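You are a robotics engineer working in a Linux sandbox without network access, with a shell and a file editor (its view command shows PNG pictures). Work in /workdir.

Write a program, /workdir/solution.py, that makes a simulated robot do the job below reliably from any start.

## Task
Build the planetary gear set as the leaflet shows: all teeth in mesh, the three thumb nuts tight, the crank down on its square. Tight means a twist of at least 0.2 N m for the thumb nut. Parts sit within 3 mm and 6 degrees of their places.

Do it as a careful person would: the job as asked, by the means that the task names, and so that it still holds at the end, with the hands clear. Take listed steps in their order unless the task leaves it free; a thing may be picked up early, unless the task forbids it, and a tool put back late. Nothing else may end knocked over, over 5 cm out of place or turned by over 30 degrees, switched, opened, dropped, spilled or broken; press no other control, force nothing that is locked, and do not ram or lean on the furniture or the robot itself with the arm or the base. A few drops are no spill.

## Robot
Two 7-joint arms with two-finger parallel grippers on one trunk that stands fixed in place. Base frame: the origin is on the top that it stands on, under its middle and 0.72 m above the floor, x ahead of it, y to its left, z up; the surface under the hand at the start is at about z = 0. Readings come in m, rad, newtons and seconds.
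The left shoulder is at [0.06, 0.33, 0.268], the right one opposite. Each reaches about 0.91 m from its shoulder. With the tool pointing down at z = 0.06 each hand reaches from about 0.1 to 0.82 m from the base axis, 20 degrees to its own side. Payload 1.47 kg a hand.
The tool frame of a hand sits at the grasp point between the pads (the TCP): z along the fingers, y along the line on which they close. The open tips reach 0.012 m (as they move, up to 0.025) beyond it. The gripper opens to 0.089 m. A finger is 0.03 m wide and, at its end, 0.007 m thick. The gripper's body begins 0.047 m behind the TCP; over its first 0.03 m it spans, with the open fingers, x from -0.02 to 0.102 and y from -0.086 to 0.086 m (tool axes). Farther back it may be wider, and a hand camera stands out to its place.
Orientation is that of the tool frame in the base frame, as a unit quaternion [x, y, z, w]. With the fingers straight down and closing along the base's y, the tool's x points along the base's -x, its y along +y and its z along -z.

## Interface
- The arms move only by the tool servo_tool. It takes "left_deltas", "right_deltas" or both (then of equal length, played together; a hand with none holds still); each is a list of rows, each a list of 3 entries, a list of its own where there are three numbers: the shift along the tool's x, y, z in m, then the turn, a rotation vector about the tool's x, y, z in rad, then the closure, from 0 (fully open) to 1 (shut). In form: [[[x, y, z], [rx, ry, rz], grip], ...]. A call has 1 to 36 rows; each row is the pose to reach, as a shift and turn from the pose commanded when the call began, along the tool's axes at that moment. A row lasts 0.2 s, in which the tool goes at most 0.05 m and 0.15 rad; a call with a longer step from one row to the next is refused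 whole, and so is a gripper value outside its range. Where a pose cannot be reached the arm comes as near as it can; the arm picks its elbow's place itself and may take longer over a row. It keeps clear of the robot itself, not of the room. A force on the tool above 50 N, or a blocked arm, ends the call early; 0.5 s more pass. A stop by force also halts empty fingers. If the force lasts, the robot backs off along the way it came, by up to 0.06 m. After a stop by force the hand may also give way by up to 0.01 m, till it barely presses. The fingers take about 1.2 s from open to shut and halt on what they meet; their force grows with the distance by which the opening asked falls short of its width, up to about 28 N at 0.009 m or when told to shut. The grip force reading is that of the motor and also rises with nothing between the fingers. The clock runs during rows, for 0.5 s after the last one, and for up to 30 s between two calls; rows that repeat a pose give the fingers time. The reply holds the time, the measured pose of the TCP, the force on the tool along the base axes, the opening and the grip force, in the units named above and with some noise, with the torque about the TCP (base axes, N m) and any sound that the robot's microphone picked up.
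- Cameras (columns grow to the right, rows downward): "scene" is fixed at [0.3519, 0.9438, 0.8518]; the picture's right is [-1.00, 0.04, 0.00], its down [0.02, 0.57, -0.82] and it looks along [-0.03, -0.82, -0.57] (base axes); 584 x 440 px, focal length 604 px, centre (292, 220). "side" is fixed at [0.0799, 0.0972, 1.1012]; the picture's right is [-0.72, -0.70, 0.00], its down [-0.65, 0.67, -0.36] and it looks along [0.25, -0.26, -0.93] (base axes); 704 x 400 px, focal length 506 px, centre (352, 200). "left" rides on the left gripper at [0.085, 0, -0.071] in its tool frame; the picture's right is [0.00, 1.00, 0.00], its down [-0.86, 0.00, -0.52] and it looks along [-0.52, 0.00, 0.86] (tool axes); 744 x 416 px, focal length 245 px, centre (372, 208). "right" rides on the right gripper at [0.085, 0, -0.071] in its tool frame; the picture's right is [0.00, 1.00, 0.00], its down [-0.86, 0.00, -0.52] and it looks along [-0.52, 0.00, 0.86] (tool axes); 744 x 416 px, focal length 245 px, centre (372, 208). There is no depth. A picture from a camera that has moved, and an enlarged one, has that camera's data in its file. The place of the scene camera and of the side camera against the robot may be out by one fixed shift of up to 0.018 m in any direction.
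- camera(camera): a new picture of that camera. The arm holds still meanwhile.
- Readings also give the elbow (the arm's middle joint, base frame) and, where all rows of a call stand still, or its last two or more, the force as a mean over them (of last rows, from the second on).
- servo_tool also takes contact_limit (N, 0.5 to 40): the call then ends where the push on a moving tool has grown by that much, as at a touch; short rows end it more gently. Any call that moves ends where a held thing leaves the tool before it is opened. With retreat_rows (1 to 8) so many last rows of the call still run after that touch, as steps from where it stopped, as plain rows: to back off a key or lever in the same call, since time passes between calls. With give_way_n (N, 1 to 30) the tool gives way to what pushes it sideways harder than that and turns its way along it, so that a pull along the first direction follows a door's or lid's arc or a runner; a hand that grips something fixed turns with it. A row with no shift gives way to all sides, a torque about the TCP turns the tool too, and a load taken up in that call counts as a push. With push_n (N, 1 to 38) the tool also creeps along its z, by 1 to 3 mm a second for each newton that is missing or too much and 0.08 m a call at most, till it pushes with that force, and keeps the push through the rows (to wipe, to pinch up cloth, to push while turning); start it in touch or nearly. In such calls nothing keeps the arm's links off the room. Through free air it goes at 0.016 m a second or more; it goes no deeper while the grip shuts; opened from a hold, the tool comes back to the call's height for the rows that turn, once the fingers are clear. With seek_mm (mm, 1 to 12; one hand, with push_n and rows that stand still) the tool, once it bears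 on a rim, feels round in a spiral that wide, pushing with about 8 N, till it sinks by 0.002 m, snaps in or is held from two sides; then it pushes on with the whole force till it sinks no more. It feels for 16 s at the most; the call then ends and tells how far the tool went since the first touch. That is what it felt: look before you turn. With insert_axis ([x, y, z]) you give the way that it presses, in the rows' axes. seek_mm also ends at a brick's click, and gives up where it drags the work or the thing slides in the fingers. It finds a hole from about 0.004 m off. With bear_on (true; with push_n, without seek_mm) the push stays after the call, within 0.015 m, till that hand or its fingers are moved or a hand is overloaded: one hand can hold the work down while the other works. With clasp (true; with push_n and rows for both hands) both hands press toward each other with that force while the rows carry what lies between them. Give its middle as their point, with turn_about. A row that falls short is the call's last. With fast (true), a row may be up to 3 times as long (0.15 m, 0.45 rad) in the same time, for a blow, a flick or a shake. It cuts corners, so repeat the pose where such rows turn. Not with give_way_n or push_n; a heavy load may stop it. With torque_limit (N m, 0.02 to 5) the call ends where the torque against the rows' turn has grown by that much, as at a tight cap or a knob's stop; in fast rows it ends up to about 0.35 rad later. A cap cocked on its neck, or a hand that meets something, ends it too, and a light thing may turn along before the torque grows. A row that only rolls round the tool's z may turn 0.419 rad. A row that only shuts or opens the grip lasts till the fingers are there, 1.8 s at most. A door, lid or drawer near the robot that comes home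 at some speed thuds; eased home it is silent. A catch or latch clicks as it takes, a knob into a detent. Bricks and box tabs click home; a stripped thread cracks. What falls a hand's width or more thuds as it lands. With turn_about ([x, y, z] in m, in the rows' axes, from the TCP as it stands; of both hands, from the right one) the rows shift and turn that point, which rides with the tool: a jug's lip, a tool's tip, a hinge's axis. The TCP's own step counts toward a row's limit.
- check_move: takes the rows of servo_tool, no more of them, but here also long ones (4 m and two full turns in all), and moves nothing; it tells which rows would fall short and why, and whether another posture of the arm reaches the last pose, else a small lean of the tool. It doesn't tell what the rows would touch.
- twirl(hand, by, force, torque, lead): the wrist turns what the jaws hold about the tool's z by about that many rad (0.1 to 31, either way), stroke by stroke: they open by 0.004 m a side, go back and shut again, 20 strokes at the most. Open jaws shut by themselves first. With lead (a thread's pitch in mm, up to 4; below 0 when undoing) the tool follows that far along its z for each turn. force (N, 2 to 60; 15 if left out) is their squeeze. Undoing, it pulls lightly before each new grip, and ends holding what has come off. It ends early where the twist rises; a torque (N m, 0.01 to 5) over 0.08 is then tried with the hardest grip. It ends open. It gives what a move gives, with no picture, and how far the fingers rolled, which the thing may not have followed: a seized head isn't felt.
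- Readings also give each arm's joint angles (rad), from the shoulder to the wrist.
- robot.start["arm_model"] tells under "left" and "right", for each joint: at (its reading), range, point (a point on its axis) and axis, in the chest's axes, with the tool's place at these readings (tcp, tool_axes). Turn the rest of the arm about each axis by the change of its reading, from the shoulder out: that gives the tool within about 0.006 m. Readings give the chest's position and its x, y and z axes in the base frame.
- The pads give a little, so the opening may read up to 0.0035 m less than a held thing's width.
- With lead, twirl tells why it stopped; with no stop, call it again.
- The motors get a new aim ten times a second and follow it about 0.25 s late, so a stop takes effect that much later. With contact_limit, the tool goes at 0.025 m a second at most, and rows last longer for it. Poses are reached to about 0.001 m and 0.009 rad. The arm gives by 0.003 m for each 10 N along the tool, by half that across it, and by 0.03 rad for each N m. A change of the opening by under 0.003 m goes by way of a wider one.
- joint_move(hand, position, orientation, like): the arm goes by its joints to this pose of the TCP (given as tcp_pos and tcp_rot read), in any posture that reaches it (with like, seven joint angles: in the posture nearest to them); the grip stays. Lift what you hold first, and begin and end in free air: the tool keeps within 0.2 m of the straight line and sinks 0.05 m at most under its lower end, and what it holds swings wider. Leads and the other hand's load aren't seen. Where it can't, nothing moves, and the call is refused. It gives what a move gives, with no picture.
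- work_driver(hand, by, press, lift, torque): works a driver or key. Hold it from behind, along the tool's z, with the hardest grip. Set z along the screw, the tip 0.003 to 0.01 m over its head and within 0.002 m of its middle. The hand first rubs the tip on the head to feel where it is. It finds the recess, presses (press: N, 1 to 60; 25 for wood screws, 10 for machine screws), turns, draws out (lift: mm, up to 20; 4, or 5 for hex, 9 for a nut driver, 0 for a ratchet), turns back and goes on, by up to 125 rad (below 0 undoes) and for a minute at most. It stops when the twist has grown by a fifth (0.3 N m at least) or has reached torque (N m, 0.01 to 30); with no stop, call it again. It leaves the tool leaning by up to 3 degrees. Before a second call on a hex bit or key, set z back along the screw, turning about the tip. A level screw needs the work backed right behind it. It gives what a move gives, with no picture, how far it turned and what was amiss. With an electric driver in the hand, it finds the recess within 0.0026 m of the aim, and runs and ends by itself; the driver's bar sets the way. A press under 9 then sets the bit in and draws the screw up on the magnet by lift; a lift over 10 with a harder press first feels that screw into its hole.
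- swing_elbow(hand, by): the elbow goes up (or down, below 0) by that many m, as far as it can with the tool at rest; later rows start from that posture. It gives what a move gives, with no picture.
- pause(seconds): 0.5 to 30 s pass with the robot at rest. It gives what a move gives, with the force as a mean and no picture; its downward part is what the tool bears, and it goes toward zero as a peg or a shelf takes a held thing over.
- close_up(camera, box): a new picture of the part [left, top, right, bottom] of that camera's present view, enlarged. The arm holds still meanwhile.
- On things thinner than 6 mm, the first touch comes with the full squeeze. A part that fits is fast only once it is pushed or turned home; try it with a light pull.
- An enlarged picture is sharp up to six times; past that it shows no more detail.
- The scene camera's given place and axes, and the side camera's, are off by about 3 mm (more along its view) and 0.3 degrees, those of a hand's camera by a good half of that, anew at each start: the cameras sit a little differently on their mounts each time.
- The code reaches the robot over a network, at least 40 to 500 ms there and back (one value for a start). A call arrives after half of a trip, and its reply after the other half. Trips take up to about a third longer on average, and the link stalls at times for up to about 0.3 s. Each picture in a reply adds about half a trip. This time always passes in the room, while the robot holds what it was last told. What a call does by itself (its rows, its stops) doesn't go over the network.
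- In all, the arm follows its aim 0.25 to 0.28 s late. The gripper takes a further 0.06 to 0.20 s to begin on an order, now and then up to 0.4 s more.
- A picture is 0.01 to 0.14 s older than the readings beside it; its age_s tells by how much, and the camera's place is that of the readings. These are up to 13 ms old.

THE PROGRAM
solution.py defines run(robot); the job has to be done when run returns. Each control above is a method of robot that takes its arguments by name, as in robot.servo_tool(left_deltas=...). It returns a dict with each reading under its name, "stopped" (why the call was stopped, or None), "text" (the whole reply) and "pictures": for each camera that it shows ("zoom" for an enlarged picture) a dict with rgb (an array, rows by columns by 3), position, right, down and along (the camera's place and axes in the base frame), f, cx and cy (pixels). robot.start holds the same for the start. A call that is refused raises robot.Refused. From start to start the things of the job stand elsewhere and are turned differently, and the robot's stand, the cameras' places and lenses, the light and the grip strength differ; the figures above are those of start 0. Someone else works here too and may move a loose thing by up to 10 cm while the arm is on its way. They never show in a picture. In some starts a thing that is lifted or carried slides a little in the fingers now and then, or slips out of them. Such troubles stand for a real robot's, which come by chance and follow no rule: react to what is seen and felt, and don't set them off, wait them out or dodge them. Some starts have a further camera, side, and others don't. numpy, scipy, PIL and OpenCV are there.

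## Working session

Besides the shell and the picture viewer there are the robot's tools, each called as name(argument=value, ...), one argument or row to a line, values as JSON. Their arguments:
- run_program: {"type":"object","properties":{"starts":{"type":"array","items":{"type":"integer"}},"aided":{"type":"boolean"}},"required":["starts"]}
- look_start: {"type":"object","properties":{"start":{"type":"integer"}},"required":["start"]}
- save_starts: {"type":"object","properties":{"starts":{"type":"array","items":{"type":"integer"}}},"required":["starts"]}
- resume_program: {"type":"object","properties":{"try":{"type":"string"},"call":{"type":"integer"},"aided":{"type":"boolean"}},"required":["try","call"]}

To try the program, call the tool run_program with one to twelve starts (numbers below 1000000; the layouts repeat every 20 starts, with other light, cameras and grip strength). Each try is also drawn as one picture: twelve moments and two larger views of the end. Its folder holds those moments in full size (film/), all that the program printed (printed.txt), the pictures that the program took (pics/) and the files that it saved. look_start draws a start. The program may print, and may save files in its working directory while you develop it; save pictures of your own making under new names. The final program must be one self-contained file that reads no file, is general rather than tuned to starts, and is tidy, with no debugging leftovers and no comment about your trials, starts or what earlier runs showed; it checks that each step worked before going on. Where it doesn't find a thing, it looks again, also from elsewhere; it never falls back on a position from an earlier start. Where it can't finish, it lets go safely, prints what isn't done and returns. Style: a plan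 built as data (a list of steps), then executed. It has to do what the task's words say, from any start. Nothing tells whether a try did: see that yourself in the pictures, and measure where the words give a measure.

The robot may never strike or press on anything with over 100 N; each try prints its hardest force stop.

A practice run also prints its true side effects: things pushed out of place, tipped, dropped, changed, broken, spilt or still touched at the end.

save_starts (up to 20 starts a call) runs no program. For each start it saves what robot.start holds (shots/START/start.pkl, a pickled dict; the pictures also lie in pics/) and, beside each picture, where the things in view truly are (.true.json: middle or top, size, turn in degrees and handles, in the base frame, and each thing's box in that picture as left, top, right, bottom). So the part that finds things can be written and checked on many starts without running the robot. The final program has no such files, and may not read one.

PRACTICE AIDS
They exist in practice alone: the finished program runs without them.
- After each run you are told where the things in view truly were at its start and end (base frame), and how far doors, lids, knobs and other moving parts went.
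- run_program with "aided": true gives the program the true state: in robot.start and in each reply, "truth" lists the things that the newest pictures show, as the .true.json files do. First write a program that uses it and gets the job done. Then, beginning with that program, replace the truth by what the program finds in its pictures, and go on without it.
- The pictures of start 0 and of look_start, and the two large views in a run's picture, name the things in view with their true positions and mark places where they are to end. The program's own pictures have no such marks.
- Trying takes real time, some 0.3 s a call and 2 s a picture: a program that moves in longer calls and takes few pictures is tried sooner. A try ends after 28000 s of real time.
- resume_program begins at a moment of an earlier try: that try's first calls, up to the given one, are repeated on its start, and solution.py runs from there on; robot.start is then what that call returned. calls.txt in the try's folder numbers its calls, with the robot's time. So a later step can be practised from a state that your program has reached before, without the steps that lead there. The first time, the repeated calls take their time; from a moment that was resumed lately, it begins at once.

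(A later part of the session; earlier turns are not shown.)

```bash
cd /workdir && cat src/i_arms.py src/j_pick.py
```

```text
# ---------------------------------------------------------------- getting about and looking

CRUISE, HIGH = 0.09, 0.35
LOOKOUTS = (
    [("right", 0.37, y, HIGH, -TAU / 4) for y in (-0.44, -0.18, 0.1)] + [("left", 0.37, y, HIGH, TAU / 4) for y in (0.25, -0.12)],
    [("right", x, y, 0.22, TAU / 2) for x, y in ((0.3, 0.12), (0.3, -0.1), (0.32, -0.33), (0.3, -0.55), (0.5, -0.45), (0.5, 0.05))],
)


class Arms:
    """Moves one hand at a time about the bench, and looks with it."""

    def __init__(self, robot):
        self.robot = robot
        self.hands = {name: Hand(robot, name) for name in ("left", "right")}
        self.bench = Bench(list(self.hands.values()))
        self.active = self.hands["right"]

    def way(self, hand, goal, then=(), height=CRUISE):
        """A clear route to the goal that the arm can follow, and the poses after it too; or None."""
        balls = hand.balls()
        sag = max(place[2, 3] - lowest(place, balls) for place in (hand.now, goal))
        needed = min(0.003, self.bench.room(hand, [hand.now], balls), max(0.0, self.bench.room(hand, [goal], balls))) - MM
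        clear = (route for route in hand.routes(goal, height + sag)
                 if max(map(hand.sway, route)) < MOST_SWAY + 0.05 and self.bench.room(hand, route, balls) > needed)
        return next((route for route in islice(clear, 4) if hand.can_follow([*route, *then])), None)

    def reach(self, hand, goal, then=(), height=CRUISE):
        """Goes to the goal if there is a way; returns whether there was."""
        route = self.way(hand, goal, then, height)
        if route:
            require(hand.follow(route))
        return bool(route)

    def travel(self, hand, goal, height=CRUISE):
        if not self.reach(hand, goal, height=height):
            self.rise(hand)
            if not self.reach(hand, goal, height=height):
                raise Trouble("there is no clear way")

    def way_up(self, hand, by):
        """The pose that much higher, along the fingers or straight up, whichever way has more room."""
        def room(goal):
            return sum(min(0.01, self.bench.room(hand, [place], hand.balls())) for place in line(hand.now, goal, length((goal - hand.now)[:3, 3]) / 5.5))

        return max(backed(hand.now, by / max(hand.now[2, 2], 0.7)), shifted(hand.now, UP * by), key=room)

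    def rise(self, hand):
        """Draws the hand up out of the work and brings it to an easy pose in front of its shoulder."""
        if hand.now[2, 3] < 0.14:
            hand.go(self.way_up(hand, 0.15 - hand.now[2, 3]), 0.01, contact_limit=20)
        low, high = (hand.from_polar(0.38, -0.3 * hand.side, z, np.pi) for z in (0.2, HIGH))
        route = self.way(hand, low if hand.load else high)
        if not route or hand.follow(route):
            hand.go(shifted(hand.now, UP * (HIGH - hand.now[2, 3])), contact_limit=20)
        if hand.now[2, 3] > HIGH - 0.03:
            note("   unwind from", hand.reading("joint angles"))  #DEV
            with suppress(Trouble):
                hand.unwind(high)
            note("            to", hand.reading("joint angles"), six(hand.now))  #DEV

    def park(self, hand):
        if not hand.parked:
            if hand.now[2, 3] < HIGH - 0.05:
                self.rise(hand)
            self.travel(hand, hand.from_polar(0.47, 1.3 * hand.side, HIGH + 0.03, np.pi - hand.side), HIGH - 0.03)
            hand.parked = True

    def take_turn(self, hand):
        """Puts the other hand aside and brings this one in over the bench."""
        for other in self.hands.values():
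            if other is not hand:
                self.park(other)
        self.active = hand
        if hand.parked:
            hand.parked = False
            self.travel(hand, hand.from_polar(0.36, -0.2 * hand.side, HIGH, np.pi), HIGH - 0.03)

    def employ(self, hand):
        self.take_turn(hand)
        if hand.plate is None:
            self.calibrate(hand)

    def employ_at(self, point):
        hand = min(self.hands.values(), key=lambda hand: abs(hand.polar(pose(point))[0] - 0.45) + 0.1 * hand.parked)
        self.employ(hand)
        return hand

    def look_out(self, lookouts):
        """Yields the hand and its picture for each of these places that can be reached."""
        for name, x, y, z, yaw in lookouts:
            hand = self.hands[name]
            self.take_turn(hand)
            if self.reach(hand, pose([x, y, z], yaw=yaw), height=z - 0.03):
                yield hand, hand.look()

    def survey(self):
        """Looks over the bench, then closer and from elsewhere, till the plate and all loose parts are found."""
        bench, found = self.bench, []
        bench.views, bench.loose = [], []
        for lookouts in LOOKOUTS:
            looks = list(self.look_out(lookouts))
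            bench.views += [view for _, view in looks]
            bench.leaflets = bench.leaflets or find_leaflets(bench.views)
            found += [thing for hand, view in looks for thing in bench.spot(hand, view, (PLATE, *PARTS))]
            if bench.plate is None:
                bench.plate = next((thing.place for thing in distinct(found) if thing.kind is PLATE and thing.merit > SURE), None)
            if bench.plate is not None:
                bench.take_stock(list(filter(bench.on_the_mat, found)))
                self.search()
                if not bench.lacking():
                    break
        if bench.plate is None:
            raise Trouble("the plate was not found")

    def search(self):
        """Looks closely at the plate and at patches that may be a missing part, lying on or against other things."""
        bench = self.bench
        if bench.lacking():
            self.examine(bench.plate[:3, 3])
        for kind in bench.lacking():
            guesses = distinct(bench.hunt(self.active, bench.views, kind), 0.06)
            for guess in sorted(guesses, key=lambda guess: -guess.merit * bench.trust(guess, 0.07))[:3]:
                if kind in bench.lacking():
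                    note("   guess", kind.name, six(guess.place), guess.merit)  #DEV
                    self.examine(guess.middle)
                    bench.mirages += [guess] * (kind in bench.lacking())

    def examine(self, point):
        hand = self.employ_at(point)
        if len(views := list(self.look_round(hand, point))) > 1:
            for kind in self.bench.lacking():
                self.bench.locate(hand, views, kind)

    def look_round(self, hand, point):
        """Pictures of what is around that point from three sides, the hand a little nearer the plate."""
        point = point * [1, 1, 0]
        over = point + np.clip(self.bench.plate[:3, 3] - point, -0.05, 0.05)
        bearing, roll = hand.polar(pose(over))[1], hand.polar(hand.now)[3]
        hand.aim_jaws(FULL_OPENING)
        for side in sorted((1.2, np.pi, TAU - 1.2), reverse=bool(roll > np.pi)):
            if self.reach(hand, pose([*over[:2], 0.16], yaw=bearing + side)):
                yield hand.look(point + PLATE.shape.vertices)

    def calibrate(self, hand):
        """Learns where this hand's camera sits and where it finds the plate."""
        plate = self.bench.plate
        views, others = list(self.look_round(hand, plate[:3, 3])), self.bench.bodies(hand, PLATE)

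        def moved(values):
            return nudged(plate, np.r_[values[6:8], 0, 0, 0, values[8]])

        fit = fit_edges(lambda values: [(view, nudged(view.stated, values[:6]), PLATE.shape, moved(values), others) for view in views],
                        [2 * MM] * 3 + [0.004] * 3 + [5 * MM] * 2 + [0.03], (12, 9, 6, 4, 2.5, 1.5, 1, 0.7))
        note("calibrate", hand.name, fit.values * 1000, fit.support, fit.count)  #DEV
        if fit.support < 0.4:
            self.bench.plate = self.bench.plate if self.bench.built else None
            raise Trouble("the plate could not be measured")
        hand.mount, hand.plate = fit.values[:6], moved(fit.values)
        self.bench.plate = hand.plate

    def check_plate(self, hand, view):
        """Measures the plate anew, as this hand finds it in its present posture."""
        others = self.bench.bodies(hand, PLATE) + ([(hand.load.kind.shape, hand.now @ hand.load.place)] if hand.load else [])
        place, fit = refit([view], PLATE.shape, hand.plate, others, sigma=[1.5 * MM] * 3 + [0, 0, 0.01])
        note("   plate", fit.values * 1000, fit.support, fit.count, six(place))  #DEV
        if fit.support > 0.4:
            hand.plate = place


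# ---------------------------------------------------------------- picking up and setting down

PINCH, RELEASE, LEAST_SLACK = 0.007, 0.013, 6
LEANS = (-0.6, -0.35, 0.35, 0.6, 0.75, 0.9, 1.05)


def pinch_point(width):
    """The point between the pads, in the hand's frame, that is brought to a part's grip."""
    return UP * (PINCH - tip_depth(width))


def overhang(lean):
    """How far the corners of the finger tips reach below the pinch point."""
    return PINCH * max(0.0, np.cos(lean)) + FINGER_WIDTH / 2 * abs(np.sin(lean))


def grasps(thing, grip, lean):
    """Poses of the hand that pinch the thing with about level jaws, leaning by that much about their line."""
    ground = thing.corners[:, 2].min()
    for frame in thing.place @ np.array(grip.frames):
        if not thing.upright:
            frame = frame @ pose(yaw=np.clip(wrap(np.arctan2(frame[2, 1], frame[2, 0]), np.pi), -grip.swivel, grip.swivel))
        if (slope := abs(frame[2, 1])) < 0.31:
            skew = lean - np.arctan2(-frame[2, 0], frame[2, 2])
            pinch = frame @ pose(UP * overhang(skew), turn([0, skew, 0]))
            rise = max(0.0, ground + 2 * MM + overhang(lean) + slope * (grip.wide / 2 + 0.007) - pinch[2, 3])
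            yield shifted(pinch, UP * rise) @ pose(-pinch_point(grip.shut))


def ways_to_grip(thing):
    """The grips and leans to try, the plainest first."""
    grips = thing.kind.grips
    if thing.upright:
        yield grips[:1], (0.0,)
        yield grips[:1], LEANS
    yield grips, (0.0, *LEANS)
    yield [replace(grip, slack=LEAST_SLACK) for grip in grips], (0.0, *LEANS)


def nearest_grasp(thing, grip, wanted, lean):
    """The grasp on the thing that is much like the wanted one, or None."""
    def change(grasp):
        step = inverse(wanted) @ grasp
        return length(step[:3, 3]) + 0.05 * length(turn_vector(step[:3, :3]))

    return min((grasp for grasp in grasps(thing, grip, lean) if change(grasp) < 0.025), key=change, default=None)


def lays(load, grip):
    """Ways to put the load on the mat at the origin, the more upright the cheaper: (cost, pose of the hand)."""
    found, balls = [], hand_balls(grip.shut)
    for lean in np.arange(-18, 23) * 0.05:
        hand = pose(rotation=turn([0, lean, 0]))
        held = Thing(load.kind, hand @ load.place)
        hand = shifted(hand, -np.r_[held.middle[:2], held.corners[:, 2].min()])
        rest, fall = load.kind.nearest_rest(held.place)
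        if fall < (0.3 if rest < 1 else 0.5) and lowest(hand, balls) > MM:
            found.append((4 * rest + 8 * fall + lean ** 2, hand))
    return sorted(found, key=lambda lay: lay[0])


def hold_cost(thing, grip, grasp):
    """How slight the hold is, and how far from upright it leaves the thing; infinite if it can't be taken."""
    shut, shape, on_thing = hand_balls(grip.shut + 3 * MM), thing.kind.shape, inverse(thing.place) @ grasp
    hold = min((shape.gap(apply(on_thing, pad)) < 0.7 * MM).sum() for pad in pad_points(grip.shut))
    if hold < 2 or lowest(grasp, shut) < 0 or (shape.gap(apply(on_thing, shut[:, :3])) - shut[:, 3]).min() < -MM:
        return np.inf
    if thing.upright:
        return 3 / hold + 3 * tilt_of(grasp)
    return 3 / hold + tilt_of(grasp) + min((cost for cost, _ in lays(Thing(thing.kind, inverse(on_thing)), grip)), default=np.inf)


def best_holds(thing):
    """A few good grasps on the thing, wherever it may be: (cost, grip, grasp)."""
    grips = thing.kind.grips
    if thing.upright:
        return [(0.0, grips[0], grasp) for grasp in grasps(thing, grips[0], 0)][::1 + len(grips[0].frames) // 6]
    holds = [(hold_cost(thing, grip, grasp), grip, grasp) for grip, lean in product(grips, LEANS) for grasp in grasps(thing, grip, lean)]
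    return sorted(holds, key=lambda hold: hold[0])[:10]


def at_rest(thing):
    """The thing as it will lie on the mat once it is let go."""
    rest = min((rest for rests in thing.kind.rests(True) for rest in rests),
               key=lambda rest: length(rest[:3, 2] - thing.place[:3, 2]) + 0.3 * length(rest[:3, 0] - thing.place[:3, 0]) * bool(thing.kind.period))
    return Thing(thing.kind, shifted(rest, (thing.middle - Thing(thing.kind, rest).middle) * [1, 1, 0]), 1.0)


class Handler(Arms):
    """Picks loose parts up and sets them down."""

    def __init__(self, robot):
        super().__init__(robot)
        self.tried = []

    def repeats(self, hand, place):
        """How often, in this step, the hand has set out for much the same pose."""
        return sum(other is hand and apart(place, tried) < 0.025 and np.allclose(place, tried, atol=0.3) for other, tried in self.tried)

    def access_cost(self, hand, thing, grip, grasp):
        """How hard the grasp is for this arm, and how tight the room for its fingers; infinite if it can't be done."""
        cost, repeats = hand.strain(grasp) + hand.strain(backed(grasp, 0.08)), self.repeats(hand, grasp)
        if cost == np.inf or repeats > 1:
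            return np.inf
        room = self.bench.room(hand, [backed(grasp, by) for by in (0, 0.015, 0.035, 0.06, 0.09)], hand_balls(grip.wide), thing)
        return cost + 2 * max(0.0, 1 - room / 0.015) + 2 * repeats if room > 0 else np.inf

    def choices(self, hand, thing, grips, leans):
        """The grasps that this hand can take, best first: (cost, grip, grasp)."""
        found = []
        for grip, lean in product(grips, leans):
            for grasp in grasps(thing, grip, lean):
                cost = self.access_cost(hand, thing, grip, grasp)
                if cost < np.inf and (cost := cost + hold_cost(thing, grip, grasp)) < np.inf:
                    found.append((cost, grip, grasp))
        return sorted(found, key=lambda choice: choice[0])

    def approach(self, thing):
        """Brings a hand over the thing, if one can get there; returns the grasp that it is to take."""
        for grips, leans in ways_to_grip(thing):
            offers = [(hand, choices) for hand in self.hands.values() if (choices := self.choices(hand, thing, grips, leans))]
            for hand, choices in sorted(offers, key=lambda offer: offer[1][0][0] + 0.7 * offer[0].parked):
                self.employ(hand)
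                for _, grip, grasp in choices[:40]:
                    hover = backed(grasp, max(0.06, CRUISE + 0.015 - grasp[2, 3]) / max(0.8, grasp[2, 2]))
                    hand.aim_jaws(grip.wide if any(leans) else FULL_OPENING)
                    if route := self.way(hand, hover, line(hover, grasp)):
                        note("   approach", hand.name, six(grasp), _, grip.width, grip.slack, [k for k, g in enumerate(thing.kind.grips) if g.frames is grip.frames])  #DEV
                        self.tried.append((hand, grasp))
                        hand.grip = grip
                        require(hand.follow(route))
                        return grasp
        return None

    def sight(self, hand, thing):
        """Finds the thing anew from above: where it was, or else where it has been moved to."""
        view, others = hand.look(), self.bench.bodies(hand, thing)
        seen = [new for new in self.bench.spot(hand, view, [thing.kind], self.bench.disturbed)
                if self.bench.on_the_mat(new) and not any(new.near(old) for old in self.bench.loose if old is not thing)]
        place, fit = best_fit(refit([view], thing.kind.shape, start.place, others, (5, 3, 2, 1.2, 0.8))
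                              for start in (thing, *seen) if start.near(thing, 0.03))
        note("   seen", six(place), fit.support, [(six(new.place)[[0, 1, 3, 4]].round(), round(new.merit, 2)) for new in seen])  #DEV
        moved = [new for new in seen if new.merit > SURE and new.near(thing, 0.2)]
        if fit.support < 0.35 and not moved:
            raise Trouble(f"the {thing.kind.name} is no longer there")
        thing.place = moved[0].place if moved and fit.support < 0.45 else place

    def close_in(self, hand, thing, grasp):
        """Lowers the open jaws round the thing, looking on the way; returns the grasp, or None if it has moved."""
        lean = hand.polar(grasp)[5]
        self.sight(hand, thing)
        if (grasp := nearest_grasp(thing, hand.grip, grasp, lean)) is None:
            return None
        hand.set_jaws(hand.grip.wide)
        require(hand.go(backed(grasp, 0.03), 5 * MM, contact_limit=5))
        place, fit = refit([hand.look(thing.corners)], thing.kind.shape, thing.place, self.bench.bodies(hand, thing), (4, 2.5, 1.5, 1, 0.6))
        note("   close", six(place), fit.values * 1000, fit.support, fit.count)  #DEV
        if fit.support < 0.4:
            return None
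        thing.place = place
        if (grasp := nearest_grasp(thing, hand.grip, grasp, lean)) is not None:
            require(hand.go(grasp, 4 * MM, contact_limit=5))
            hand.settle(grasp, pinch_point(hand.grip.shut), 0.6 * MM)
        return grasp

    def pick(self, thing):
        """Lifts the thing with one of the hands; returns whether any could get at it."""
        self.bench.mirages.append(thing)
        for _ in range(4):
            if (grasp := self.approach(thing)) is None:
                return False
            if (grasp := self.close_in(self.active, thing, grasp)) is not None:
                break
        else:
            raise Trouble(f"the {thing.kind.name} can't be made out")
        hand = self.active
        hand.set_jaws(0)
        note("   gripped", six(inverse(grasp) @ hand.now), hand.opening * 1000, hand.reading("force"), hand.reading("grip_force"))  #DEV
        if not hand.holds():
            raise Trouble(f"the jaws missed the {thing.kind.name}")
        hand.load = Thing(thing.kind, inverse(hand.now) @ thing.place)
        hand.load.place[1, 3] = (inverse(grasp) @ thing.place)[1, 3]
        self.bench.loose.remove(thing)
        self.bench.mirages.remove(thing)
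        self.bench.vacated = [thing.middle * [1, 1, 0]]
        require(hand.go(self.way_up(hand, 0.04), 0.015))
        return True

    def shoves(self, hand, thing):
        """Strokes (start, end) of the shut fingers that push the thing along between its neighbours, the best first."""
        balls, body, found = hand_balls(0), np.c_[thing.corners + UP * 4 * MM, np.zeros(len(thing.corners))][::5], []
        over = thing.middle * [1, 1, 0] + UP * (thing.corners[:, 2].min() + 4 * MM + tip_depth(0))
        for way, side, aside in product(np.arange(24) * TAU / 24, range(4), (-0.012, 0, 0.012)):
            ahead = heading(way)
            behind = ((thing.corners - thing.middle) @ ahead).min() - (0.012 if side % 2 else 0.018)
            start = pose(over + ahead * behind + heading(way + TAU / 4) * aside, yaw=way + side * TAU / 4)
            if hand.strain(start) < np.inf:
                path = [backed(start, 0.03), *(shifted(start, ahead * by) for by in np.arange(0, 0.046, 0.005))]
                clear = list(takewhile(lambda place: self.bench.room(hand, [place], balls, thing) > -MM, path))
                if len(clear) > 5:
                    squeeze = -min(0.0, self.bench.room(hand, line(pose(), pose(ahead * 0.02), 0.005), body, thing))
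                    found.append((4 * squeeze + abs(aside) / 2 - apart(start, clear[-1]), start, clear[-1]))
        return [(start, end) for _, start, end in sorted(found, key=lambda stroke: stroke[0])]

    def shove(self, thing):
        """Pushes a part that can't be gripped where it lies gently towards open ground."""
        hand = self.employ_at(thing.middle)
        hand.set_jaws(0)
        for start, end in self.shoves(hand, thing)[:20]:
            hover = shifted(start, UP * CRUISE)
            if self.reach(hand, hover, [start, end]):
                require(hand.go(start, 5 * MM, contact_limit=4))
                hand.go(end, 4 * MM, contact_limit=4)
                note("   shoved", six(start), six(end), six(hand.now))  #DEV
                require(hand.follow([shifted(hand.now, (start - end)[:3, 3] / 10), shifted(hand.now, UP * CRUISE)]))
                return

    def measure(self, hand):
        """Finds how the load sits in the hand; it may have slid between the pads."""
        load, now = hand.load, hand.now
        if not hand.holds():
            raise Trouble(f"the {load.kind.name} has slipped out")
        view = hand.look(apply(now, load.corners))

        def trial(x, z, pitch):
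            return refit([view], load.kind.shape, now @ load.place, (), (3, 2, 1.2, 0.8, 0.5, 0.4),
                         [4 * MM, 0.7 * MM, 4 * MM, 0.03, 0.15, 0.06], backed(now, pinch_point(hand.opening)[2]), [x, 0, z, 0, pitch, 0])

        place, fit = trial(0, 0, 0)
        if fit.support < 0.66:
            note("   in hand?", fit.values[:3] * 1000, np.degrees(fit.values[3:]), fit.support, fit.count)  #DEV
            place, fit = best_fit(trial(*start) for start in product((0, -5 * MM, 5 * MM), (0, -5 * MM, 5 * MM), (0, -0.15, 0.15)))
        note("   in hand", fit.values[:3] * 1000, np.degrees(fit.values[3:]), fit.support, fit.count)  #DEV
        if fit.support > 0.4:
            load.place = inverse(now) @ place

    def let_go(self, hand):
        """Opens the jaws a little and draws them back."""
        hand.set_jaws(hand.grip.shut + RELEASE)
        hand.load = None
        require(hand.go(backed(hand.now, 0.04), 0.015))

    def landings(self, hand):
        """Poses of the hand with its load on a free spot, best first. The part is to be easy to take up again."""
        load, balls, found = hand.load, hand_balls(hand.opening + RELEASE), []
        spots = [place for berth in (0.045, 0.02, 0.002)
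                 for place in islice(self.bench.free_spots(hand, load.kind.shape.radius + berth), 0, 24, 8)]
        for lay_cost, lay in lays(load, hand.grip)[:3]:
            laid = at_rest(Thing(load.kind, lay @ load.place))
            holds = best_holds(laid)
            for (rank, place), k in product(enumerate(spots), range(12)):
                site = pose(place, yaw=k * TAU / 12)
                goal = site @ lay
                cost = lay_cost + 2 * hand.strain(goal) + 0.15 * rank + 0.1 * abs(hand.polar(goal)[3] - hand.polar(hand.now)[3])
                if cost < np.inf and self.bench.room(hand, [goal, backed(goal, 0.04)], balls) > 0.003:
                    again = [hold + self.access_cost(hand, laid, grip, site @ grasp) for hold, grip, grasp in holds]
                    found.append((cost + min([20, *again]) + 2 * self.repeats(hand, goal), goal))
        return [goal for _, goal in sorted(found, key=lambda landing: landing[0])]

    def set_down(self, hand):
        """Puts the load on the mat, as upright as it can."""
        self.measure(hand)
        for goal in self.landings(hand)[:30]:
            hover = shifted(goal, UP * 0.07)
            if self.reach(hand, hover, line(hover, goal)):
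                break
        else:
            raise Trouble(f"there is no room to set the {hand.load.kind.name} down")
        self.tried.append((hand, goal))
        hand.go(shifted(goal, -UP * 6 * MM), 3 * MM, contact_limit=3)
        place = hand.now @ hand.load.place
        note("   set down", six(place), six(hand.now), (hand.now[2, 3] - goal[2, 3]) * 1000, hand.opening * 1000)  #DEV
        if not hand.holds() or hand.now[2, 3] - goal[2, 3] > 0.012:
            raise Trouble(f"the {hand.load.kind.name} did not come down on the mat")
        self.bench.loose.append(at_rest(Thing(hand.load.kind, place)))
        self.let_go(hand)
        self.rise(hand)
```

```bash
cd /workdir && cat src/k_build.py
```

```text
# ---------------------------------------------------------------- the work

TRIES = 10
TORQUE, LEAD = 0.32, 0.9
SEATED = (1 * MM, 1 * MM, 3 * MM, 0, 0, 0.15)


class Builder(Handler):
    """Carries out the steps of the plan and checks each."""

    def seats(self, hand, step):
        """Poses of the hand with its load in the step's place, best first."""
        yaw, period = step.turned(self.bench.built, step.at)
        balls, found = hand_balls(hand.grip.wide), []
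        for angle in np.arange(yaw, yaw + TAU - 0.01, period or TAU / 24):
            goal = hand.plate @ step.place(angle) @ inverse(hand.load.place)
            cost = hand.strain(goal) + 0.1 * abs(hand.polar(goal)[3] - hand.polar(hand.now)[3])
            if cost < np.inf and (room := self.bench.room(hand, [goal], balls)) > -3 * MM:
                found.append((cost + 4 * max(0.0, 1 - room / 0.008), goal))
        return [goal for _, goal in sorted(found, key=lambda choice: choice[0])]

    def load_on_plate(self, hand):
        return inverse(hand.plate) @ hand.now @ hand.load.place

    def seat_of(self, hand, step):
        """The pose of the hand that has its load in the step's place with the least turning."""
        yaw, period = step.turned(self.bench.built, step.at)
        present = yaw_of(self.load_on_plate(hand))
        return hand.plate @ step.place(present + (wrap(yaw - present, period) if period else 0)) @ inverse(hand.load.place)

    def press(self, hand, step, goal, force):
        """Lowers the load till it meets something; returns whether that is its seat."""
        hand.go(shifted(goal, -UP * 3 * MM), 2 * MM, contact_limit=force)
        note("   down", (self.load_on_plate(hand)[:3, 3] - step.place()[:3, 3]) * 1000, hand.reading("force"), hand.reading("wrist_torque"), hand.opening * 1000)  #DEV
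        if not hand.holds():
            raise Trouble(f"the {step.kind.name} has slipped out")
        return self.load_on_plate(hand)[2, 3] - step.seat * MM < 1.5 * MM

    def work_in(self, hand):
        """Bears down lightly while the load goes round in small circles and rocks about its axis."""
        part, places = hand.now @ hand.load.place, []
        rock = min(0.1, 3 * MM / hand.load.kind.shape.radius)
        for k in range(1, 33):
            size = min(k / 24, (32 - k) / 8)
            sway = pose(heading(k * TAU / 8) * size * 1.6 * MM, yaw=size * rock * np.sin(k * TAU / 5.3))
            places.append(part @ sway @ inverse(hand.load.place))
        hand.servo(hand.rows_to(places), push_n=5)
        note("   worked", hand.reply["stopped"], six(self.load_on_plate(hand)))  #DEV

    def insert(self, hand, step):
        """Measures load and plate, lines them up and lowers the load; returns whether it went home."""
        self.measure(hand)
        self.check_plate(hand, hand.look())
        goal = self.seat_of(hand, step)
        if tilt_of(goal) > 0.5 or self.bench.room(hand, [goal], hand_balls(hand.opening)) < -4 * MM:
            raise Trouble(f"the {step.kind.name} has slid too far in the fingers")
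        ready = shifted(goal, UP * (step.entry - step.seat + 4) * MM)
        require(hand.go(shifted(ready, UP * max(hand.now[2, 3] - ready[2, 3], 3 * MM))))
        if hand.go(ready, 5 * MM, contact_limit=6):
            return False
        hand.settle(ready, hand.load.place[:3, 3], 0.35 * MM)
        if self.press(hand, step, goal, 6):
            return True
        self.work_in(hand)
        return self.press(hand, step, goal, 10)

    def fetch(self, kind):
        """Returns a hand that holds such a part fit for building in.

        A part that lies over or in a corner is first set right on a free spot; so is a neighbour that is in the way.
        """
        def effort(thing):
            return min(3, self.active.strain(pose(thing.middle, yaw=np.pi))) - thing.merit + 5 * self.bench.on_the_mat(thing)

        for _ in range(6):
            wanted = min((thing for thing in self.bench.loose if thing.kind is kind), key=effort, default=None)
            if wanted is None:
                raise Trouble(f"no {kind.name} was found")
            crowd = sorted((thing for thing in self.bench.loose if thing is not wanted), key=wanted.gap_to)
            if not any(self.pick(thing) for thing in (wanted, *crowd) if thing is wanted or wanted.gap_to(thing) < 0.04):
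                self.shove(wanted)
                raise Trouble(f"no hand could get at the {kind.name}")
            hand = self.active
            if hand.grip is kind.grips[0] and tilt_of(hand.load.place) < 0.4:
                return hand
            self.set_down(hand)
        raise Trouble(f"the {kind.name} can't be set upright")

    def fit(self, step):
        hand = self.fetch(step.kind)
        for goal in self.seats(hand, step)[:8]:
            hover = shifted(goal, UP * (CRUISE - step.seat * MM))
            if self.reach(hand, hover, line(hover, goal)):
                break
        else:
            raise Trouble("the hand can't get to the place")
        for _ in range(3):
            if self.insert(hand, step):
                break
            require(hand.go(shifted(hand.now, UP * (CRUISE - self.load_on_plate(hand)[2, 3])), 0.008))
        else:
            raise Trouble(f"the {step.kind.name} does not go on")
        yaw = yaw_of(self.load_on_plate(hand))
        self.let_go(hand)
        if not self.inspect(hand, step, [yaw]):
            raise Trouble(f"the {step.kind.name} is not in its place")

    def tighten(self, step):
        hand, grip = self.active, NUT.grips[0]
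        nut = next(thing for thing in self.bench.built if thing.kind is NUT and apart(thing.place, step.place()) < 0.01)

        def grasp(yaw):
            return next(grasps(Thing(NUT, pose((hand.plate @ nut.place)[:3, 3], yaw=yaw)), grip, 0))

        goal = grasp(hand.polar(hand.plate @ nut.place)[1] + np.pi)
        hand.aim_jaws(grip.shut + RELEASE)
        self.travel(hand, backed(goal, 0.04))
        require(hand.go(goal, 4 * MM, contact_limit=5))
        for _ in range(5):
            hand.settle(grasp(yaw_of(hand.now)), pinch_point(grip.shut), 0.6 * MM)
            stopped = hand.call(self.robot.twirl, hand=hand.name, by=31, lead=LEAD, torque=TORQUE)
            hand.aim_jaws(hand.opening)
            nut.place[2, 3] = max(step.seat * MM, nut.place[2, 3] - hand.reply["fingers rolled"] / TAU * LEAD * MM)
            note("   twirl", stopped, hand.reply["fingers rolled"], six(inverse(grasp(yaw_of(hand.now))) @ hand.now), hand.opening * 1000)  #DEV
            if stopped:
                break
        require(hand.go(backed(hand.now, 0.04), 0.015))
        if "torque asked" not in (stopped or "") or not self.inspect(hand, step, [0.0], nut):
            raise Trouble("the thumb nut did not come tight on its seat")

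    def views_of_work(self, hand):
        """A picture from where the hand is, then, as long as more are wanted, from other sides."""
        hand.aim_jaws(FULL_OPENING)
        if tilt_of(hand.now) < 0.1 and apart(hand.now, hand.plate) < 0.1 and hand.now[2, 3] < 0.16:
            require(hand.go(shifted(hand.now, UP * (0.15 - hand.now[2, 3]))))
            yield hand.look(apply(hand.plate, PLATE.shape.vertices))
        yield from self.look_round(hand, hand.plate[:3, 3])

    def inspect(self, hand, step, yaws, known=None):
        """Returns whether the step's part stands in its place; if so, notes it and how all toothed parts are turned."""
        bench = self.bench
        for view in self.views_of_work(hand):
            self.check_plate(hand, view)
            place, fit = best_fit(refit([view], step.kind.shape, hand.plate @ step.place(yaw), bench.bodies(hand, known),
                                        (2.5, 1.5, 1, 0.7), SEATED) for yaw in yaws)
            note("   inspect", step.kind.name, fit.values * 1000, fit.support, fit.count)  #DEV
            if fit.support > 0.4 and length(fit.values[:3]) < 2.8 * MM:
                bench.built = [thing for thing in bench.built if thing is not known]
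                bench.built.append(Thing(step.kind, step.place(yaw_of(inverse(hand.plate) @ place))))
                break
        else:
            return False
        for thing in bench.built[:-1]:
            if thing.kind in (SUN, PLANET, RING):
                place, fit = refit([view], thing.kind.shape, hand.plate @ thing.place, bench.bodies(hand, thing), (2.5, 1.5, 1, 0.7))
                note("     built", thing.kind.name, six(inverse(hand.plate) @ place), fit.values * 1000, fit.support, fit.count)  #DEV
                if fit.support > 0.35:
                    thing.place = pose(thing.place[:3, 3], yaw=yaw_of(inverse(hand.plate) @ place))
        return True

    def free_hand(self):
        """Gets the working hand clear and empty; returns whether it had a part to set down."""
        hand = self.active
        holding = hand.load is not None and hand.holds()
        if not holding:
            hand.load = None
            hand.set_jaws(min(FULL_OPENING, max(hand.opening + 0.006, 0.03)))
        self.rise(hand)
        if holding:
            self.set_down(hand)
        return holding

    def recover(self, step):
        """Clears up after a trouble and looks for what is lost; returns whether the step's part is in its place after all."""
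        hand, self.bench.disturbed = self.active, True
        at_work = hand.plate is not None and apart(hand.now, hand.plate) < 0.13
        if self.free_hand() or step.action != "fit":
            return False
        if at_work and self.inspect(hand, step, [yaw_of(rest) for rest in next(step.kind.rests(False))]):
            return True
        self.survey()
        return False

    def carry_out(self, step):
        note("STEP", step.name, self.active.reply["clock"])  #DEV
        self.tried = []
        for attempt in range(TRIES):
            try:
                if attempt and self.recover(step):
                    return
                if self.bench.plate is None:
                    self.survey()
                return getattr(self, step.action)(step)
            except Trouble as trouble:
                note("TROUBLE", trouble, self.active.reply["clock"], six(self.active.now), self.active.opening * 1000)  #DEV
                print(f"{step.name}: {trouble}")
        raise Trouble(f"{TRIES} tries have failed")

    def withdraw(self):
        """Leaves the hands empty and clear of the work. A part for which there is no room is lowered where it is."""
        hand = self.active
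        for _ in range(3):
            with suppress(Trouble):
                self.free_hand()
                return
        with suppress(Trouble):
            if hand.load:
                hand.go(shifted(hand.now, -UP * hand.now[2, 3]), 4 * MM, contact_limit=3)
                self.let_go(hand)
            self.rise(hand)


def run(robot):
    builder, todo = Builder(robot), list(PLAN)
    try:
        while todo:
            builder.carry_out(todo[0])
            todo.pop(0)
        print("The gear set is built.")
    except Trouble as trouble:
        print(f"Stopped: {trouble}. Not done: {', '.join(step.name for step in todo)}.")
    builder.withdraw()
```

```bash
cd /workdir && grep -v '#DEV$' /tmp/sol_check.py | awk 'length>125 {print length": "$0}' | cut -c1-200; cat dev/ed.py; cat dev/lg.sh; cat dev/seg.sh; ./py -m pyflakes --version 2>&1 | head -1
```

```text
130:     tooth, wall = [(77.4, 2.6), (69.2, 1.35), (69.2, -1.35), (77.4, -2.6)], [(77.2, 6.8), (77.2, -6.8), (86.9, -7.6), (86.9, 7.6)]
128:             (Grip(13.9, upright(10)), Grip(13.9, upright(4) + upright(18) + upright(26)), Grip(22, upright(-12) + upright(-24)),
127:              (Grip(26.8, upright(8, yaws=(0, TAU / 2))), Grip(13.6, upright(28, x=39)), Grip(26.8, upright(8) + upright(-11))),
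132:             window = max(x - room, 0), max(y - room, 0), min(x + width + room, mask.shape[1]), min(y + height + room, mask.shape[0])
132:                 tried = sorted((overlay_blob(view, kind.shape, rest, window, patch) for rest in rests), key=lambda trial: -trial[0])
127:                         place, fit = refit([view], kind.shape, place, reaches=(*(10, 6)[:2 * (kind is PLATE)], 3, 2, 1.2, 0.8))
143:             within, around = (sample(clue, pixels) * view.inside(pixels) for pixels, _ in map(view.project, (points, middles[:, None] + halo)))
131:     seeds = [view.lift(np.argwhere(clue > 0)[:, ::-1], dice.uniform(0, 0.09, (clue > 0).sum())) for view, clue in zip(views, maps)]
139:         change = dice.normal(0, step, (len(parents), 6)) * dice.random((len(parents), 1)) * (np.arange(len(parents)) >= len(best))[:, None]
132:         middles, turns = middles[parents] + change[:, :3], Rotation.from_rotvec(change[:, 3:] * 1.5 / shape.radius) * turns[parents]
141:     return [Thing(kind, pose(middle, rotation.as_matrix()) @ pose(-shape.middle), merit) for middle, rotation, merit in found if merit > 0.5]
140:     ground = np.array([(-0.01, y, 0) for y in across] + [(x, side * y, 0) for x in (0.01, 0.03) for side in (-1, 1) for y in (0.22, 0.235)])
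130:         """Ways to the goal at no less than that height: direct, upright in front of the shoulder, rising aslant, or higher up."""
133:         return bodies + [(thing.kind.shape, thing.place) for thing in self.loose if thing not in without] + self.work(hand, *without)
133:         return [kind for kind in PARTS if sum(thing.kind is kind and thing.merit > SURE for thing in self.loose) < self.wanted(kind)]
128:         self.loose = [thing for kind in PARTS for thing in [thing for thing in found if thing.kind is kind][:self.wanted(kind)]]
134:         spots = [self.plate[:3, 3] * [1, 1, 0] + (x, y, 0) for x in np.arange(-0.2, 0.13, 0.02) for y in np.arange(-0.38, 0.37, 0.02)]
136:         spots = sorted(spots[bare.all(1)], key=lambda place: length(place - self.plate[:3, 3]) + abs(hand.polar(pose(place))[0] - 0.45))
129:         return (place for place in spots + self.vacated if self.room(hand, [pose(place)], np.array([[0, 0, 0.005, radius]])) > 0)
130:     [("right", 0.37, y, HIGH, -TAU / 4) for y in (-0.44, -0.18, 0.1)] + [("left", 0.37, y, HIGH, TAU / 4) for y in (0.25, -0.12)],
132:     [("right", x, y, 0.22, TAU / 2) for x, y in ((0.3, 0.12), (0.3, -0.1), (0.32, -0.33), (0.3, -0.55), (0.5, -0.45), (0.5, 0.05))],
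153:             return sum(min(0.01, self.bench.room(hand, [place], hand.balls())) for place in line(hand.now, goal, length((goal - hand.now)[:3, 3]) / 5.5))
130:                 bench.plate = next((thing.place for thing in distinct(found) if thing.kind is PLATE and thing.merit > SURE), None)
135:         fit = fit_edges(lambda values: [(view, nudged(view.stated, values[:6]), PLATE.shape, moved(values), others) for view in views],
130:     return 3 / hold + tilt_of(grasp) + min((cost for cost, _ in lays(Thing(thing.kind, inverse(on_thing)), grip)), default=np.inf)
137:     holds = [(hold_cost(thing, grip, grasp), grip, grasp) for grip, lean in product(grips, LEANS) for grasp in grasps(thing, grip, lean)]
148:                key=lambda rest: length(rest[:3, 2] - thing.place[:3, 2]) + 0.3 * length(rest[:3, 0] - thing.place[:3, 0]) * bool(thing.kind.period))
136:         return sum(other is hand and apart(place, tried) < 0.025 and np.allclose(place, tried, atol=0.3) for other, tried in self.tried)
127:         room = self.bench.room(hand, [backed(grasp, by) for by in (0, 0.015, 0.035, 0.06, 0.09)], hand_balls(grip.wide), thing)
126:             offers = [(hand, choices) for hand in self.hands.values() if (choices := self.choices(hand, thing, grips, leans))]
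140:         place, fit = refit([hand.look(thing.corners)], thing.kind.shape, thing.place, self.bench.bodies(hand, thing), (4, 2.5, 1.5, 1, 0.6))
137:                          [4 * MM, 0.7 * MM, 4 * MM, 0.03, 0.15, 0.06], backed(now, pinch_point(hand.opening)[2]), [x, 0, z, 0, pitch, 0])
131:             place, fit = best_fit(trial(*start) for start in product((0, -5 * MM, 5 * MM), (0, -5 * MM, 5 * MM), (0, -0.15, 0.15)))
128:                 cost = lay_cost + 2 * hand.strain(goal) + 0.15 * rank + 0.1 * abs(hand.polar(goal)[3] - hand.polar(hand.now)[3])
133:                 place, fit = refit([view], thing.kind.shape, hand.plate @ thing.place, bench.bodies(hand, thing), (2.5, 1.5, 1, 0.7))
126:         """Clears up after a trouble and looks for what is lost; returns whether the step's part is in its place after all."""
def sub(f,a,b):
    f='/workdir/src/'+f; s=open(f).read(); assert s.count(a)==1,(f,a,s.count(a))
    open(f,'w').write(s.replace(a,b))
def between(f,a,b,new):
    f='/workdir/src/'+f; s=open(f).read(); assert s.count(a)==1,(f,a,s.count(a))
    i=s.index(a); j=s.index(b,i) if b else len(s)
    open(f,'w').write(s[:i]+new+s[j:])
#!/bin/bash
# usage: lg.sh run_dir [width]
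grep -vE "^       [+-] |^TROUBLE stopped" /workdir/runs/$1/log.txt | sed -E 's/stopped in row ([0-9]+) \((\w+) hand\): /r\1 /; s/; the commanded[^[]*/ /; s/ +/ /g; s/np.float64|array//g; s/\[ /[/g; s/ \]/]/g' | cut -c1-${2:-150}
#!/bin/bash
# usage: seg.sh run_dir from_regex nlines [width]
sed -n "/$2/,\$p" /workdir/runs/$1/log.txt | grep -vE "^       [+-] |unwind from|^            to|^   plate|^   inspect|^     built|lower arm|^      stop:" | sed -E 's/stopped in row ([0-9]+) \((\w+) hand\): /r\1 /; s/\(the readings[^[]*/ /; s/; the commanded[^[]*/ /; s/ +/ /g; s/np.float64|array//g; s/\[ /[/g; s/ \]/]/g; s/^ stock .*\] \[/ stock [/; s/([0-9]\.[0-9])[0-9]+([] ])/\1\2/g' | head -$3 | cut -c1-${4:-150}
python3.13: No module named pyflakes
```

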